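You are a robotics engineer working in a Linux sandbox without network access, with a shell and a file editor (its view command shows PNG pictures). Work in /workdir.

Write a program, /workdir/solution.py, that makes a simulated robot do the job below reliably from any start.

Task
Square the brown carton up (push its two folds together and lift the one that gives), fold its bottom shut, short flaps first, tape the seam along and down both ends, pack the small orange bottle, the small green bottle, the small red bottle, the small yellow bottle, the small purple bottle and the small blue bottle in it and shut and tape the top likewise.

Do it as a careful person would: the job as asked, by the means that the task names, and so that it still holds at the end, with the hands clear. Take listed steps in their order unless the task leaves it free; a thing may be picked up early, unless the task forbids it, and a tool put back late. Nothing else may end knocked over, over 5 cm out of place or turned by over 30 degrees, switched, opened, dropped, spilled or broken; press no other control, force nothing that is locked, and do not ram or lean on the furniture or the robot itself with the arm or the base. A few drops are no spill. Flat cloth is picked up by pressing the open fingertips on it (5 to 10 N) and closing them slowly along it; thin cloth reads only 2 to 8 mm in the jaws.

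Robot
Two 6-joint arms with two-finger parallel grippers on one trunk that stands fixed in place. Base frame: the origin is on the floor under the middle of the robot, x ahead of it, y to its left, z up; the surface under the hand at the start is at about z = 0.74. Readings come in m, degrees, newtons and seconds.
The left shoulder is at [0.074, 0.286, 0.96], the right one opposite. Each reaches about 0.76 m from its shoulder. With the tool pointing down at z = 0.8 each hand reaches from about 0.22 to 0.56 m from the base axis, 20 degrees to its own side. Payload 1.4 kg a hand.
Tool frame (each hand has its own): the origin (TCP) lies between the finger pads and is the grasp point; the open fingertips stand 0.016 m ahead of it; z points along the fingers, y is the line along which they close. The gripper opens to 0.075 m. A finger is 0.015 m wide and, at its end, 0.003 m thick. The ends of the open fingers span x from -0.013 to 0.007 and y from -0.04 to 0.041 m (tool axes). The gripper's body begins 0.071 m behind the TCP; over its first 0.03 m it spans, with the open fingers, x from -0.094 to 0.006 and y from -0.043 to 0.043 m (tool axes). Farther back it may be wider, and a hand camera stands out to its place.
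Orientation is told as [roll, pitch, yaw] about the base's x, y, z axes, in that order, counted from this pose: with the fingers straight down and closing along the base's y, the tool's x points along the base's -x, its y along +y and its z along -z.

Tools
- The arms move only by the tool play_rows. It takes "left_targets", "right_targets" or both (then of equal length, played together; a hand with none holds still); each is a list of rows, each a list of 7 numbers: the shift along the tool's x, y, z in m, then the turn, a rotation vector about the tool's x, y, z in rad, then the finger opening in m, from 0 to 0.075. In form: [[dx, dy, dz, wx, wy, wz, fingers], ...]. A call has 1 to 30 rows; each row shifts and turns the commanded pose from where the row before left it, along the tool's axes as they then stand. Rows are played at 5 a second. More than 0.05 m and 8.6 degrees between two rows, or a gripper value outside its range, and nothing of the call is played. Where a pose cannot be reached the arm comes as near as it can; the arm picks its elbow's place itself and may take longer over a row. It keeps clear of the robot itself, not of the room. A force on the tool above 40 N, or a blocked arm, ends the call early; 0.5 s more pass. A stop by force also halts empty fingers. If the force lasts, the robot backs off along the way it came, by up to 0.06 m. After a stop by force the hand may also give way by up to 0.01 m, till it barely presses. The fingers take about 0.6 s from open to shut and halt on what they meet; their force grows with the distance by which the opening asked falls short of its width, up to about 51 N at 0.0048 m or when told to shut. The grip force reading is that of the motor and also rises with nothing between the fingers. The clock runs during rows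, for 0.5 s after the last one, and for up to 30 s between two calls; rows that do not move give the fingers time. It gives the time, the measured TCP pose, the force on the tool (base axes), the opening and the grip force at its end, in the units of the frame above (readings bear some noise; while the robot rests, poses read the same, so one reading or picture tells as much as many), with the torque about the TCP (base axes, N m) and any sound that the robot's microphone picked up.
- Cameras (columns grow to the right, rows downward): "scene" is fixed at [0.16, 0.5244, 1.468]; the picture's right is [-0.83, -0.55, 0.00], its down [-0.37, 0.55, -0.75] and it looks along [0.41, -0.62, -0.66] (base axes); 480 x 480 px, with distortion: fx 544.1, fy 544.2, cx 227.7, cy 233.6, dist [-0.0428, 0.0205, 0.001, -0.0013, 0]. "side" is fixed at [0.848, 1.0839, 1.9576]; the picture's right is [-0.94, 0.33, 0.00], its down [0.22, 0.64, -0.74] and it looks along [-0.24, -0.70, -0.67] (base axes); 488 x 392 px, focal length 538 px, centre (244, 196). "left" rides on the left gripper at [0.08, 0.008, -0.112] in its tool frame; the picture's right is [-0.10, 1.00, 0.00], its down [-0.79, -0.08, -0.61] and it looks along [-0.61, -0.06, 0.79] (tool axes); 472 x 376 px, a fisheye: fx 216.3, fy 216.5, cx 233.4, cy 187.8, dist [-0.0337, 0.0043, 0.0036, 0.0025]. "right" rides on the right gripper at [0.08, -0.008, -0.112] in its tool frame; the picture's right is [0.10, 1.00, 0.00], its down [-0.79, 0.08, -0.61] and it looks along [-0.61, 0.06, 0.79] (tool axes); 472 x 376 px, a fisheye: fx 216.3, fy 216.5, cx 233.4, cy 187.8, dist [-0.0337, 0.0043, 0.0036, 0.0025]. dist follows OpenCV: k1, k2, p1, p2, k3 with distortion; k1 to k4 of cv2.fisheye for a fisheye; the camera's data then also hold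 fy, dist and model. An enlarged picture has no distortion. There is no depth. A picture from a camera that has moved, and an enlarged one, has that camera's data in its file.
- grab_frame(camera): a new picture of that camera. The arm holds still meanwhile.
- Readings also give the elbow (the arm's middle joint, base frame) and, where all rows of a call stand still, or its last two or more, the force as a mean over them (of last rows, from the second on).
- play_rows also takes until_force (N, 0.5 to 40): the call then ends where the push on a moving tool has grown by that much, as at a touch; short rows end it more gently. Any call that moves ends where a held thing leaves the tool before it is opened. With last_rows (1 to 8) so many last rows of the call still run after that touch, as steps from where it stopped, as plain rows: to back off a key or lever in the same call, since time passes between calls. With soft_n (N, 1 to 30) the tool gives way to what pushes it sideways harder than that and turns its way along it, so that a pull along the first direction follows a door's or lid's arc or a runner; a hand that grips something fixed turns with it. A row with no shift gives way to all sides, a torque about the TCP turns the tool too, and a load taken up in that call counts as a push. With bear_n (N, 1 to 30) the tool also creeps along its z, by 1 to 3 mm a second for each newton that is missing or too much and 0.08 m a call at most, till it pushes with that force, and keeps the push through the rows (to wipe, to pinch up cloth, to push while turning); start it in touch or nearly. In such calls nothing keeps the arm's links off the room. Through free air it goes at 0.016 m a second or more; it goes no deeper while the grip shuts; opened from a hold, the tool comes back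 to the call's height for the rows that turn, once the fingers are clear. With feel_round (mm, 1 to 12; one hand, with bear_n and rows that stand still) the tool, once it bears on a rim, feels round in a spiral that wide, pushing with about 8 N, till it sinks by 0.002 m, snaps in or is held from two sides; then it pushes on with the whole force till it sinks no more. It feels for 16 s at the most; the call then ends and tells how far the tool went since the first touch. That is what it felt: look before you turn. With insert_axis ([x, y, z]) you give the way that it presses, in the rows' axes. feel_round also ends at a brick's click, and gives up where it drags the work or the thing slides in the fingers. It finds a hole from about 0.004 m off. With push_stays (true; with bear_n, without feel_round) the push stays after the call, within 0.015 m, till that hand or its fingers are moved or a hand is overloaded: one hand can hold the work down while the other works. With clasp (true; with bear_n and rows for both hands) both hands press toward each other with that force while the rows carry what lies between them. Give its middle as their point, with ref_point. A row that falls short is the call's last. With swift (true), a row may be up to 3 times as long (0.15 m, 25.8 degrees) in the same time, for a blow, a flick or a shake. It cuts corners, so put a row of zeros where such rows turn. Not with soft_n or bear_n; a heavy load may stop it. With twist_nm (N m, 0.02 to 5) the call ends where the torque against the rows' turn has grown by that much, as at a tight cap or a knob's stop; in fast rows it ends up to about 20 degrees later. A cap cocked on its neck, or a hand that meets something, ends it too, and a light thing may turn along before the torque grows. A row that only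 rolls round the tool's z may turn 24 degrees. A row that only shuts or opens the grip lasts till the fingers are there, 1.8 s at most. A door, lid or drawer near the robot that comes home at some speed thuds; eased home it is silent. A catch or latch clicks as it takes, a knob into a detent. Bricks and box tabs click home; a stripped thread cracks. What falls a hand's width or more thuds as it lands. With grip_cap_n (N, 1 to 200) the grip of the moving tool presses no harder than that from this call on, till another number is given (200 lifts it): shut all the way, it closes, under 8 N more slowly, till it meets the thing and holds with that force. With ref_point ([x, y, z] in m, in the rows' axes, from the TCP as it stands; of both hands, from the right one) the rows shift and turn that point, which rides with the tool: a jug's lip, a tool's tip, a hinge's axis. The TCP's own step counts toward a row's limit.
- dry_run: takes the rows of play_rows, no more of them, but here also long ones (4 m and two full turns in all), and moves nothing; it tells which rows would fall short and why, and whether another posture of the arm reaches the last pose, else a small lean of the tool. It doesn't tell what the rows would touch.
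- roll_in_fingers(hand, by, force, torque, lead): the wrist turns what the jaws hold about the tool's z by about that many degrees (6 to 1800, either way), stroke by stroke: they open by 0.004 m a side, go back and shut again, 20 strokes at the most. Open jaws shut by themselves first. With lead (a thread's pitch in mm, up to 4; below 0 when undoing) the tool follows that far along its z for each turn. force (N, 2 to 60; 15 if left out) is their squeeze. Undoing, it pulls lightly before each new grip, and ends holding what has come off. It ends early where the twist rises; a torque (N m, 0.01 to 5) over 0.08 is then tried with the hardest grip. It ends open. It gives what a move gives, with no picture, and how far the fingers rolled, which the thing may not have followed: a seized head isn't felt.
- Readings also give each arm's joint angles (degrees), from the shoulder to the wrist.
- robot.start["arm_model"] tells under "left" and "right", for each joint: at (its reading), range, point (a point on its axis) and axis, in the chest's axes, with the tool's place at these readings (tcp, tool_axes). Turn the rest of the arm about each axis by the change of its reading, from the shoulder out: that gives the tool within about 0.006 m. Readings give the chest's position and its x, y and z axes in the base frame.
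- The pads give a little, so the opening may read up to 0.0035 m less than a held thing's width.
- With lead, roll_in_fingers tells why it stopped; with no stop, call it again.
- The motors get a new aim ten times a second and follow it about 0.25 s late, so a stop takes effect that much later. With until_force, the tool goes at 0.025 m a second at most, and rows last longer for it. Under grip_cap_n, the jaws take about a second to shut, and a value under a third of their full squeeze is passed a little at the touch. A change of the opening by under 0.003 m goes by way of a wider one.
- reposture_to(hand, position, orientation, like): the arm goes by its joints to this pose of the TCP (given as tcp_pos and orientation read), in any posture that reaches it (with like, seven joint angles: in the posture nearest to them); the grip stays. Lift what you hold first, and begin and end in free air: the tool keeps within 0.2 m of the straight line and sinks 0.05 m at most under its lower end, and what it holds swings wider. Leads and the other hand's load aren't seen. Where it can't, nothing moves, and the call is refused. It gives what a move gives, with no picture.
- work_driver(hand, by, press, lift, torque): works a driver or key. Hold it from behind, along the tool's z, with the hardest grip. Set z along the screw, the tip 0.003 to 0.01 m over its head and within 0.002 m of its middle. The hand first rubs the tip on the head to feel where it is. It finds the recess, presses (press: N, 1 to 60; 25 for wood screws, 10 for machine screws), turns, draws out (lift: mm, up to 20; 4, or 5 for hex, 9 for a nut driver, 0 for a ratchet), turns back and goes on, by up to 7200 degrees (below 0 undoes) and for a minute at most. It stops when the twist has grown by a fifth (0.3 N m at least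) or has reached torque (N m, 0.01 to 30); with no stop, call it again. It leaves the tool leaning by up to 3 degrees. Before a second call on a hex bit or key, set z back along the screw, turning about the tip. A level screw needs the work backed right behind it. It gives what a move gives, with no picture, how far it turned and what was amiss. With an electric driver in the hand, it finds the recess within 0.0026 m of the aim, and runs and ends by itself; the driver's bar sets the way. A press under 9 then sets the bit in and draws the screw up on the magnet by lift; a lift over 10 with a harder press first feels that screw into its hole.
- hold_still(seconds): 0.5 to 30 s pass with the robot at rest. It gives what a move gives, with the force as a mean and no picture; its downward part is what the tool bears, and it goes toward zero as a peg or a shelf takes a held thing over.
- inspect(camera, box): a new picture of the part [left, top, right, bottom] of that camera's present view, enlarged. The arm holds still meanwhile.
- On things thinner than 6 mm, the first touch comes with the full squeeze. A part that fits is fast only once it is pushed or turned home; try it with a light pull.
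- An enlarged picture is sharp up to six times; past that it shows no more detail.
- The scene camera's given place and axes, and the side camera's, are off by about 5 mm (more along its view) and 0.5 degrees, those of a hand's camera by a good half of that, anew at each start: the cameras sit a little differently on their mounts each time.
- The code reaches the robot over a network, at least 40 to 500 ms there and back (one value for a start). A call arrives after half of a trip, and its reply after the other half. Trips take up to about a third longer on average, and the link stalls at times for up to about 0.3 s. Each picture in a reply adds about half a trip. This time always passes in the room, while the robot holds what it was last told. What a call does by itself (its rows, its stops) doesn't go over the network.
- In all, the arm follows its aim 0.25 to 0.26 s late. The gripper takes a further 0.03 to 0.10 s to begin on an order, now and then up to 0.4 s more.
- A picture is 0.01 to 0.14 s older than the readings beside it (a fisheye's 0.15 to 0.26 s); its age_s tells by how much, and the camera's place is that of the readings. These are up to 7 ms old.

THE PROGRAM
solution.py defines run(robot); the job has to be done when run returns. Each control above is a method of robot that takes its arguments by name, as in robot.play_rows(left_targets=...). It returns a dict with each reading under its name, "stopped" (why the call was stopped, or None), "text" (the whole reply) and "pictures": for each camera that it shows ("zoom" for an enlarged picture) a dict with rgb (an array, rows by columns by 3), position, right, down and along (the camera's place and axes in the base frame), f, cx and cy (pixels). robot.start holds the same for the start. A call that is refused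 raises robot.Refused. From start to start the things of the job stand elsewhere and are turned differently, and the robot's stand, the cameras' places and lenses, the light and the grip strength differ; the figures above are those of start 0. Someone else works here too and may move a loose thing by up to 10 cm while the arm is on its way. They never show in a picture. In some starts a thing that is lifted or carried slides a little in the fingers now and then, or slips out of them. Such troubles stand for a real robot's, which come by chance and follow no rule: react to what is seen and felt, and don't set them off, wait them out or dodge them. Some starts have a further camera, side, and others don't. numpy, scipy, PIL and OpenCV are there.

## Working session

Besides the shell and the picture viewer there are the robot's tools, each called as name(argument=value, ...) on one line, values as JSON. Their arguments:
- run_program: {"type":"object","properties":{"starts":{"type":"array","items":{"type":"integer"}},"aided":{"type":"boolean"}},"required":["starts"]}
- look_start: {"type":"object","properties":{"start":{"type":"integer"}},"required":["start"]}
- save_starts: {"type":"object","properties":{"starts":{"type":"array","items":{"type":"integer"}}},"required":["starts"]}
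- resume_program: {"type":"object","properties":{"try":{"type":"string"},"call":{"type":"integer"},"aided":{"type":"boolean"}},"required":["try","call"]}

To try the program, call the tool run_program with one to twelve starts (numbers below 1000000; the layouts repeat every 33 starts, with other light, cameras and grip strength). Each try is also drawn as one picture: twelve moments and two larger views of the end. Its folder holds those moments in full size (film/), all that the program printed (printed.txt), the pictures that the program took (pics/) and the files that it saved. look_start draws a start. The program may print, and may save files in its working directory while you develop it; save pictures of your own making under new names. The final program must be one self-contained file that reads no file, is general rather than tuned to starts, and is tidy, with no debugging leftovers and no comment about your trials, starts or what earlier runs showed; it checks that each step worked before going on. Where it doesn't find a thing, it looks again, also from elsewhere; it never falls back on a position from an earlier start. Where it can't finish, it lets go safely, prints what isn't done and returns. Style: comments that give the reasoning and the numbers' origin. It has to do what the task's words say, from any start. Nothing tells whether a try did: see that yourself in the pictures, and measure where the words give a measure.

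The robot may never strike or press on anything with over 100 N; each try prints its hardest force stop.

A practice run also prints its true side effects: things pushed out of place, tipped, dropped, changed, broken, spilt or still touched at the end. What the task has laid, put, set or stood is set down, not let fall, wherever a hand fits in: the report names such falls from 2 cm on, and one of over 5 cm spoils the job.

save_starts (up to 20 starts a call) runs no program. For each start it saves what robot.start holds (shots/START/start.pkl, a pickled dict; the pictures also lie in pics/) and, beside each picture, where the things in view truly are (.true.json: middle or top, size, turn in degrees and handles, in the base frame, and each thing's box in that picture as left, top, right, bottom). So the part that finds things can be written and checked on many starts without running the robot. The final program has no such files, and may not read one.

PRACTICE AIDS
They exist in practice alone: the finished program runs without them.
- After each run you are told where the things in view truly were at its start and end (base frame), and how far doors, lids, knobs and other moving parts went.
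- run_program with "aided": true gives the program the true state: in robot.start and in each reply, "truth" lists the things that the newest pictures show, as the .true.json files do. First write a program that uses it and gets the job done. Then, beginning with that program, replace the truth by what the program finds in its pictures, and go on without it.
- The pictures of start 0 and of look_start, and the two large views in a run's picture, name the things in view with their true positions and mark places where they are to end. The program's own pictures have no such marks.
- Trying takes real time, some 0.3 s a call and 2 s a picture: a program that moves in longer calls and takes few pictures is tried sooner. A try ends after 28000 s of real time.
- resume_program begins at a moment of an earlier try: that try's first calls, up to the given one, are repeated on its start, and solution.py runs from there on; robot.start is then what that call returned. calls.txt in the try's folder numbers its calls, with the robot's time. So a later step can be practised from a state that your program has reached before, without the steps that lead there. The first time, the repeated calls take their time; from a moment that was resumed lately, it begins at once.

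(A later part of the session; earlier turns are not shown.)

```bash
cd /workdir; tools/o 53 0 "" 175 | sed -n '/== 11/,$p' | grep -v "spot#" | grep -v "look#" | sed -E 's/\| C \[[^]]*\] y-?[0-9]+ t[0-9]+//' | head -90; for s in 3 26; do echo ---- $s; tools/o 53 $s "" 190 | sed -n '/== 7/,$p' | sed -E 's/\| C \[[^]]*\] y-?[0-9]+ t[0-9]+//' | head -9; done
```

```text
== 11fold_short @540 t=873
pinched #546 | l e(-1 0 0; 0 0 0) F(-3.1 2.9 .4) w2.5  bB90 W90 fB90 rT8
ready 1 #550 | l e(-1 -1 0; 0 0 0) F(-2.9 2.1 1.7) w2.5 | r e(0 -1 2; 0 0 0) F(-1.5 -1.2 .8) w74.5  W90 lB90 rT8
fold 28 29 [26. 35.] #553 | l e(-3 -2 0; 0 1 0) F(.5 4.3 -.5) w2.5 | r e(2 1 1; 0 -1 0) F(-4.6 -1.9 3.5) w74.5  W90 lB90 lT20 rT8
fold 57 53 [26. 35.] #555 | l e(-2 -2 0; 0 0 0) F(-2.3 3.3 .3) w2.5 | r e(2 1 2; 0 -1 0) F(-2.2 -1.2 6.4) w74.9  W90 lB90 lT44 rT8
fold 81 81 [26. 35.] #557 | l e(-1 -1 1; 0 0 0) F(-2.9 2.2 1.2) w2.5 | r e(2 1 1; 0 -1 0) F(-.6 -.2 5.1) w74.9  W90 lB90 lT70 rT8
fold 95 91 [25. 34.] #559 | l e(-1 -1 0; 0 0 0) F(-3.4 2.9 .7) w2.5 | r e(2 1 2; 1 -1 0) F(.6 -.8 5.4) w74.9  W90 lB90 lT80 rT8
ready 2 #566 | l e(-0 0 -1; 0 0 0) F(2.0 .3 .2) w74.9 | r e(2 2 -1; 0 0 0) F(1.3 .2 4.0) w74.9  W90 lB90 lT86
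fold 30 21 [-7. 40.] #570 | l e(0 8 -3; 1 0 0) F(2.8 2.9 2.5) w74.9 | r e(2 2 -1; 1 0 0) F(-1.3 -.6 3.6) w74.9  W90 lB90 lT87 rT18
fold 49 39 [-9. 39.] #573 | l e(5 6 0; 1 -1 0) F(3.6 1.1 2.9) w74.9 | r e(2 2 -1; 1 0 0) F(-1.6 .1 3.5) w74.9  W90 lB90 lT87 rT39
fold 67 54 [-9. 34.] #576 | l e(8 6 1; 1 -2 0) F(.8 1.4 4.7) w74.9 | r e(2 2 -1; 1 0 0) F(.3 -.1 4.2) w74.9  W90 lB90 lT88 rT58
fold 82 79 [-8. 30.] #579 | l e(4 5 0; 1 -1 0) F(-.7 1.5 2.8) w74.9 | r e(2 2 -2; 1 0 0) F(.7 .1 4.2) w74.9  W90 lB90 lT88 rT82
fold 95 89 [-9. 28.] #581 | l e(4 6 2; 1 -1 0) F(-.4 .3 4.0) w74.9 | r e(1 2 -4; 1 0 0) F(1.5 .0 1.8) w74.9  W90 lB90 lT92 rT90
ready 2 #587 | l e(1 0 1; 0 0 0) F(1.6 -1.3 .5) w74.9 | r e(1 2 -4; 0 1 0) F(-.9 -.2 3.2) w74.9  W90 lB90 lT92 rT47
fold 75 78 [-10. 40.] #591 | l e(-1 4 -4; 1 0 0) F(.2 1.4 3.4) w74.9 | r e(1 1 -4; 0 1 0) F(-.8 .7 3.9) w74.9  W90 lB90 lT93 rT78
fold 95 92 [-9. 39.] #594 | l e(4 6 2; 1 -1 1) F(-1.0 2.3 4.5) w74.9 | r e(1 2 -5; 0 1 0) F(.1 1.1 3.9) w74.9  W90 lB90 lT94 rT93
== 12fold_long @596 t=933
ready 3 #602 | l e(3 5 -2; 1 0 0) F(-1.2 2.1 5.1) w74.9 | r e(-1 -1 1; 0 0 0) F(-.4 -.2 -.7)  W90 fB90 lT97 rT99
fold 25 22 [15. 40.] #606 | l e(6 -5 2; -2 -1 0) F(-1.5 2.2 4.4) w74.9 | r e(-3 1 -2; 0 1 0) F(-.1 -6.6 4.3)  bT22 W90 fB90 lT93 rT96
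fold 50 47 [15. 38.] #609 | l e(6 -4 1; -1 -1 0) F(-.9 1.9 2.9) w74.9 | r e(2 -6 -1; 0 1 -1) F(.9 -7.0 10.0)  bT43 W90 fB90 lT94 rT96
fold 75 82 [14. 40.] #614 | l e(-1 0 2; 0 0 0) F(.9 -.5 -1.7) w74.9 | r e(0 0 -4; -1 0 -1) F(-1.6 .4 5.5)  bB90 bT76 W90 lT88 rT88
fold 93 96 [15. 43.] #616 | l e(-1 0 3; 0 0 0) F(-1.1 .6 -.9) w74.9 | r e(-1 0 -2; 0 0 -1) F(-.7 -.4 8.4)  bB90 bT90 W90 lT90 rT90
right down #618 | l e(-1 0 3; 0 0 0) F(.0 -.8 -.3) w74.9 | r e(-2 0 -3; 0 0 -1) F(1.0 -.7 14.6)  bB90 bT90 W90 lT90 rT90
ready 4 #621 | l e(-1 0 0; 0 0 0) F(-1.4 1.2 .2) | r e(-2 1 -3; 0 0 0) F(-.8 -1.1 14.1)  bB90 bT90 W90 lT90 rT90
fold 25 20 [41. 41.] #625 | l e(-1 0 -1; -1 0 0) F(-4.2 4.4 3.7) | r e(-3 2 -2; 0 1 0) F(-.1 -5.3 13.1)  bB90 bT90 W90 fT27 lT90 rT90
fold 48 50 [40. 37.] #627 | l e(0 6 -4; 1 1 1) F(-2.0 4.6 5.8) | r e(-3 1 -3; 0 1 0) F(.7 -3.2 13.7)  bB90 bT90 W90 fT53 lT90 rT90
fold 78 81 [38. 32.] #629 | l e(0 8 -4; 1 1 1) F(.3 1.8 5.6) | r e(-2 1 -3; 0 1 0) F(-.8 -.8 14.9)  bB90 bT90 W90 fT87 lT90 rT90
fold 93 86 [39. 31.] #631 | l e(1 5 4; 1 -1 0) F(-3.4 1.1 13.4) | r e(-2 1 -3; 0 1 0) F(-.4 -.8 12.7)  bT90 W90 fT90 lB90 lT90 rT90
fold 93 85 [38. 32.] #633 | l e(1 5 4; 1 -1 0) F(-2.1 1.0 12.7) | r e(-2 1 -3; 0 1 0) F(-.7 -1.4 12.8)  bT90 W90 fT90 lB90 lT90 rT90
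ready 3 #643 | l e(1 5 4; 1 -1 0) F(-3.1 2.1 13.2) | r e(1 0 -1; 0 0 0) F(.6 .4 -.1) w74.2  bT53 W90 fT90 lB90 lT90 rT90
fold 81 93 [-52. 32.] #648 | l e(2 5 4; 1 -1 1) F(-3.1 2.1 13.9) | r e(-6 -6 -9; -2 1 0) F(-.8 -.5 6.6) w74.2  bT90 W90 fT90 lB90 lT90 rT90
 parted 653 8 4
held #653 | l e(-1 -1 0; 0 0 0) F(.0 .3 -1.8) | r e(-6 -7 -11; -3 1 0) F(-1.9 -1.5 17.8) w73.8  bB90 bT90 W90 fT90 lT90 rT90
== 13tape @654 t=1005
 gun [.009 .005 . ] 0
lifted #662 | l e(1 1 2; 0 0 0) F(.0 .3 -5.7) w22.0  bT90 W90 fT90 lT90 rT90 | G [.32 .317 .799] y66 t1
 twist 668 20
wall [-.09 -. -.06] #668 | l e(5 2 0; 1 -1 1) F(-5.2 -2.3 -3.6) w22.0  bT90 W90 fT90 lT90 rT90 | G [.238 -.046 .926] y26 t89
 > heard: rip snap rip
up [-.089 -.004 -.023] #671 | l e(7 -1 12; -1 -2 1) F(-5.3 -1.6 -7.3) w22.0  bT90 W90 fT90 lT90 rT90 | G [.238 -.046 .961] y19 t91
 > heard: snap rip
up [-.089 -.003 -.007] #673 | l e(7 0 3; -2 -2 1) F(-3.9 -1.9 -6.0) w22.0  bT90 W90 fT90 lT90 rT90 | G [.238 -.045 .977] y17 t92
 > heard: rip
 twist 674 17
edge [-.068 . .029] #675 | l e(25 12 11; -1 -5 3) F(-.4 -.4 -5.3) w22.0  bT90 W90 fT90 lT90 rT90 | G [.258 -.035 1.012] y18 t93
top [-.057 .006 .014] #678 | l e(5 9 -2; 0 -2 1) F(-1.3 .1 3.4) w22.0  bT90 W90 fT90 lT90 rT90 | G [.276 -.024 1.008] y22 t91
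 > heard: rip
top [-.042 .008 .014] #679 | l e(5 12 -2; 1 -1 1) F(-2.3 .3 3.8) w22.0  bT90 W90 fT90 lT90 rT90 | G [.291 -.017 1.009] y25 t90
 > heard: rip
top [-.002 .002 .014] #684 | l e(6 5 -2; 1 -2 1) F(-1.1 .4 2.8) w22.0  bB90 bT90 W90 fT90 lT90 rT90 | G [.361 .008 1.024] y-156 t90
 > heard: rip rip
top [ .034 -.001 .014] #685 | l e(4 1 -2; 1 -2 1) F(-1.1 -1.6 2.4) w22.0  bB90 bT90 W90 fT90 lT90 rT90 | G [.417 .031 1.029] y-154 t90
 > heard: rip rip
top [ .069 -.004 .014] #686 | l e(4 -2 -2; 1 -3 2) F(-2.4 -.2 3.0) w22.0  bB90 bT90 W90 fT90 lT90 rT90 | G [.531 .086 1.011] y-153 t91
 > heard: rip rip
over [ .111 .002 -.007] #689 | l e(7 6 -15; 2 -5 2) F(-2.8 .4 -3.9) w22.0  bB90 bT90 W90 fT90 lT90 rT90 | G [.564 .106 .99] y-153 t90
 > heard: rip
far [ .094 .001 -.014] #691 | l e(-2 0 4; 1 -2 0) F(2.4 1.5 -3.2) w22.0  bB90 bT90 W90 fT90 lT90 rT90 | G [.561 .102 .979] y-155 t90
 > heard: rip
down [ .094 .003 -.047] #692 | l e(-3 3 -2; 1 0 0) F(2.2 2.1 -3.1) w22.0  bB90 bT90 W90 fT90 lT90 rT90 | G [.567 .106 .941] y-156 t90
 > heard: rip
down [ .094 .003 -.071] #693 | l e(-3 2 -1; 1 0 0) F(4.9 2.6 -3.2) w22.0  bB90 bT90 W90 fT90 lT90 rT90 | G [.567 .106 .918] y-156 t90
 > heard: snap rip
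down [ .094 .002 -.089] #694 | l e(-2 1 1; 1 0 0) F(2.4 3.1 -2.9) w22.0  bB90 bT90 W90 fT90 lT90 rT90 | G [.568 .106 .899] y-156 t90
 > heard: rip
off [ .113 -.002 -.093] #695 | l e(-2 -3 -3; 0 1 0) F(2.5 .6 -4.7) w22.0  bB90 bT90 W90 fT90 lT90 rT90 | G [.567 .101 .905] y-156 t90
off [ .113 -.002 -.093] #695 | l e(-2 -3 -3; 0 1 0) F(2.5 .6 -4.7) w22.0  bB90 bT90 W90 fT90 lT90 rT90 | G [.567 .101 .905] y-156 t90
off [ .113 -.002 -.093] #695 | l e(-2 -3 -3; 0 1 0) F(2.5 .6 -4.7) w22.0  bB90 bT90 W90 fT90 lT90 rT90 | G [.567 .101 .905] y-156 t90
off [ .113 -.002 -.093] #695 | l e(-2 -3 -3; 0 1 0) F(2.5 .6 -4.7) w22.0  bB90 bT90 W90 fT90 lT90 rT90 | G [.567 .101 .905] y-156 t90
off [ .113 -.002 -.093] #695 | l e(-2 -3 -3; 0 1 0) F(2.5 .6 -4.7) w22.0  bB90 bT90 W90 fT90 lT90 rT90 | G [.567 .101 .905] y-156 t90
put #703 | l e(-0 1 -3; 0 0 0) F(-.4 -.9 2.1) w59.8  bB90 fB90 fT90 lB90 W90 rT90
== 14return_gun @715 t=1149
 gun [ .01 .012 -. ] 0
lifted #725 | l e(1 -1 2; 0 0 0) F(-.9 .5 -4.9) w22.0  fB90 fT90 lB90 lT90 W90 rT90 | G [.324 .32 .8] y66 t0
put #731 | l e(-2 0 -3; 0 0 0) F(.1 -.5 2.9) w59.8  bB90 fB90 fT90 rT90 W90
== 15next @735 t=1186
---- 3
== 7fold_long @248 t=408
 look#253 r q0.86 K(.424 .009 .920; -148) 85 121 89 -14 -1 err(1 9 -1; -1) [ 1. -1.8 1.4 -1. .9 1.4]
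ready 3 #256 | l e(-2 4 -11; 1 1 0) F(.5 -.8 4.8) w75.1 | r e(0 -1 -1; 0 0 0) F(1.3 -.2 -.3)  bB-11 W86 lB94 rB94
 look#260 r q0.8 K(.421 .012 .920; -150) 86 121 89 22 -1 err(-1 6 0; 1) [ .9 -1.8 1.4 -1. 1.3 1.2]
fold 14 20 [11. 36.] #260 | l e(8 -10 -6; -2 -1 0) F(-.4 2.4 2.8) w75.1 | r e(-6 7 -4; 0 1 1) F(2.9 -3.2 1.8)  bB24 W88 lB88 rB89
 look#263 r q0.8 K(.419 .015 .920; -150) 87 121 89 22 -2 err(-0 6 -1; 1) [ .6 -1.8 1.3 -1. .6 1.5]
fold 48 20 [10. 36.] #263 | l e(5 -7 -7; -2 0 0) F(-1.7 5.4 8.3) w74.8 | r e(10 -11 3; -1 -2 -2) F(2.2 -8.8 6.8)  bB24 bT-3 W88 lB88 rB89
 look#266 r q0.82 K(.417 .016 .920; -150) 87 121 89 21 -2 err(-1 6 0; 1) [ .5 -1.6 1.4 -1.1 .1 1.6]
fold 48 21 [10. 36.] #266 | l e(5 -5 -7; -2 0 0) F(-1.3 4.1 8.9) w74.8 | r e(12 -13 5; -1 -2 -2) F(2.9 -9.4 8.7)  bB25 bT-4 W88 lB88 rB89
---- 26
== 7fold_long @219 t=388
 look#224 r q0.88 K(.405 .011 .920; -153) 86 130 105 -9 0 err(-6 5 0; -2) [-.6 -.3 -.2 3.8 -.8 -1.3]
ready 3 #226 | l e(1 3 -9; 1 0 0) F(-.1 1.0 5.0) w75.0 | r e(1 0 -2; 0 0 0) F(2.3 -.6 .2)  bB-8 W86 lB109 rB106
 look#230 r q0.83 K(.403 .012 .920; -154) 86 130 105 30 0 err(-7 5 0; -1) [-.7 -.2 -.2 3.7 -.6 -1.4]
fold 19 24 [14. 36.] #230 | l e(2 -6 -7; -1 0 -1) F(-1.3 3.3 3.7) w74.9 | r e(-6 3 -4; 0 1 1) F(5.3 -3.1 2.7)  bB32 W88 lB109 rB104
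 look#233 r q0.82 K(.402 .014 .920; -154) 86 130 105 37 -1 err(-7 4 0; -1) [-.9 -.2 -.2 3.6 -1.3 -1.3]
fold 51 31 [15. 35.] #233 | l e(-3 1 -11; 0 2 -1) F(-.3 5.7 6.1) w74.8 | r e(5 -11 1; 0 1 -2) F(1.0 -9.0 9.5)  bB37 W88 fT4 lB113 rB108
 look#236 r q0.8 K(.402 .016 .920; -153) 86 130 105 37 -1 err(-7 5 0; 0) [-1. -.2 -.2 3.5 -1.6 -1.3]
fold 51 30 [15. 35.] #236 | l e(-4 2 -12; 0 2 -1) F(-1.4 6.2 5.4) w74.8 | r e(5 -12 4; 0 1 -1) F(1.1 -8.6 9.4)  bB39 W88 fT4 lB114 rB109
```

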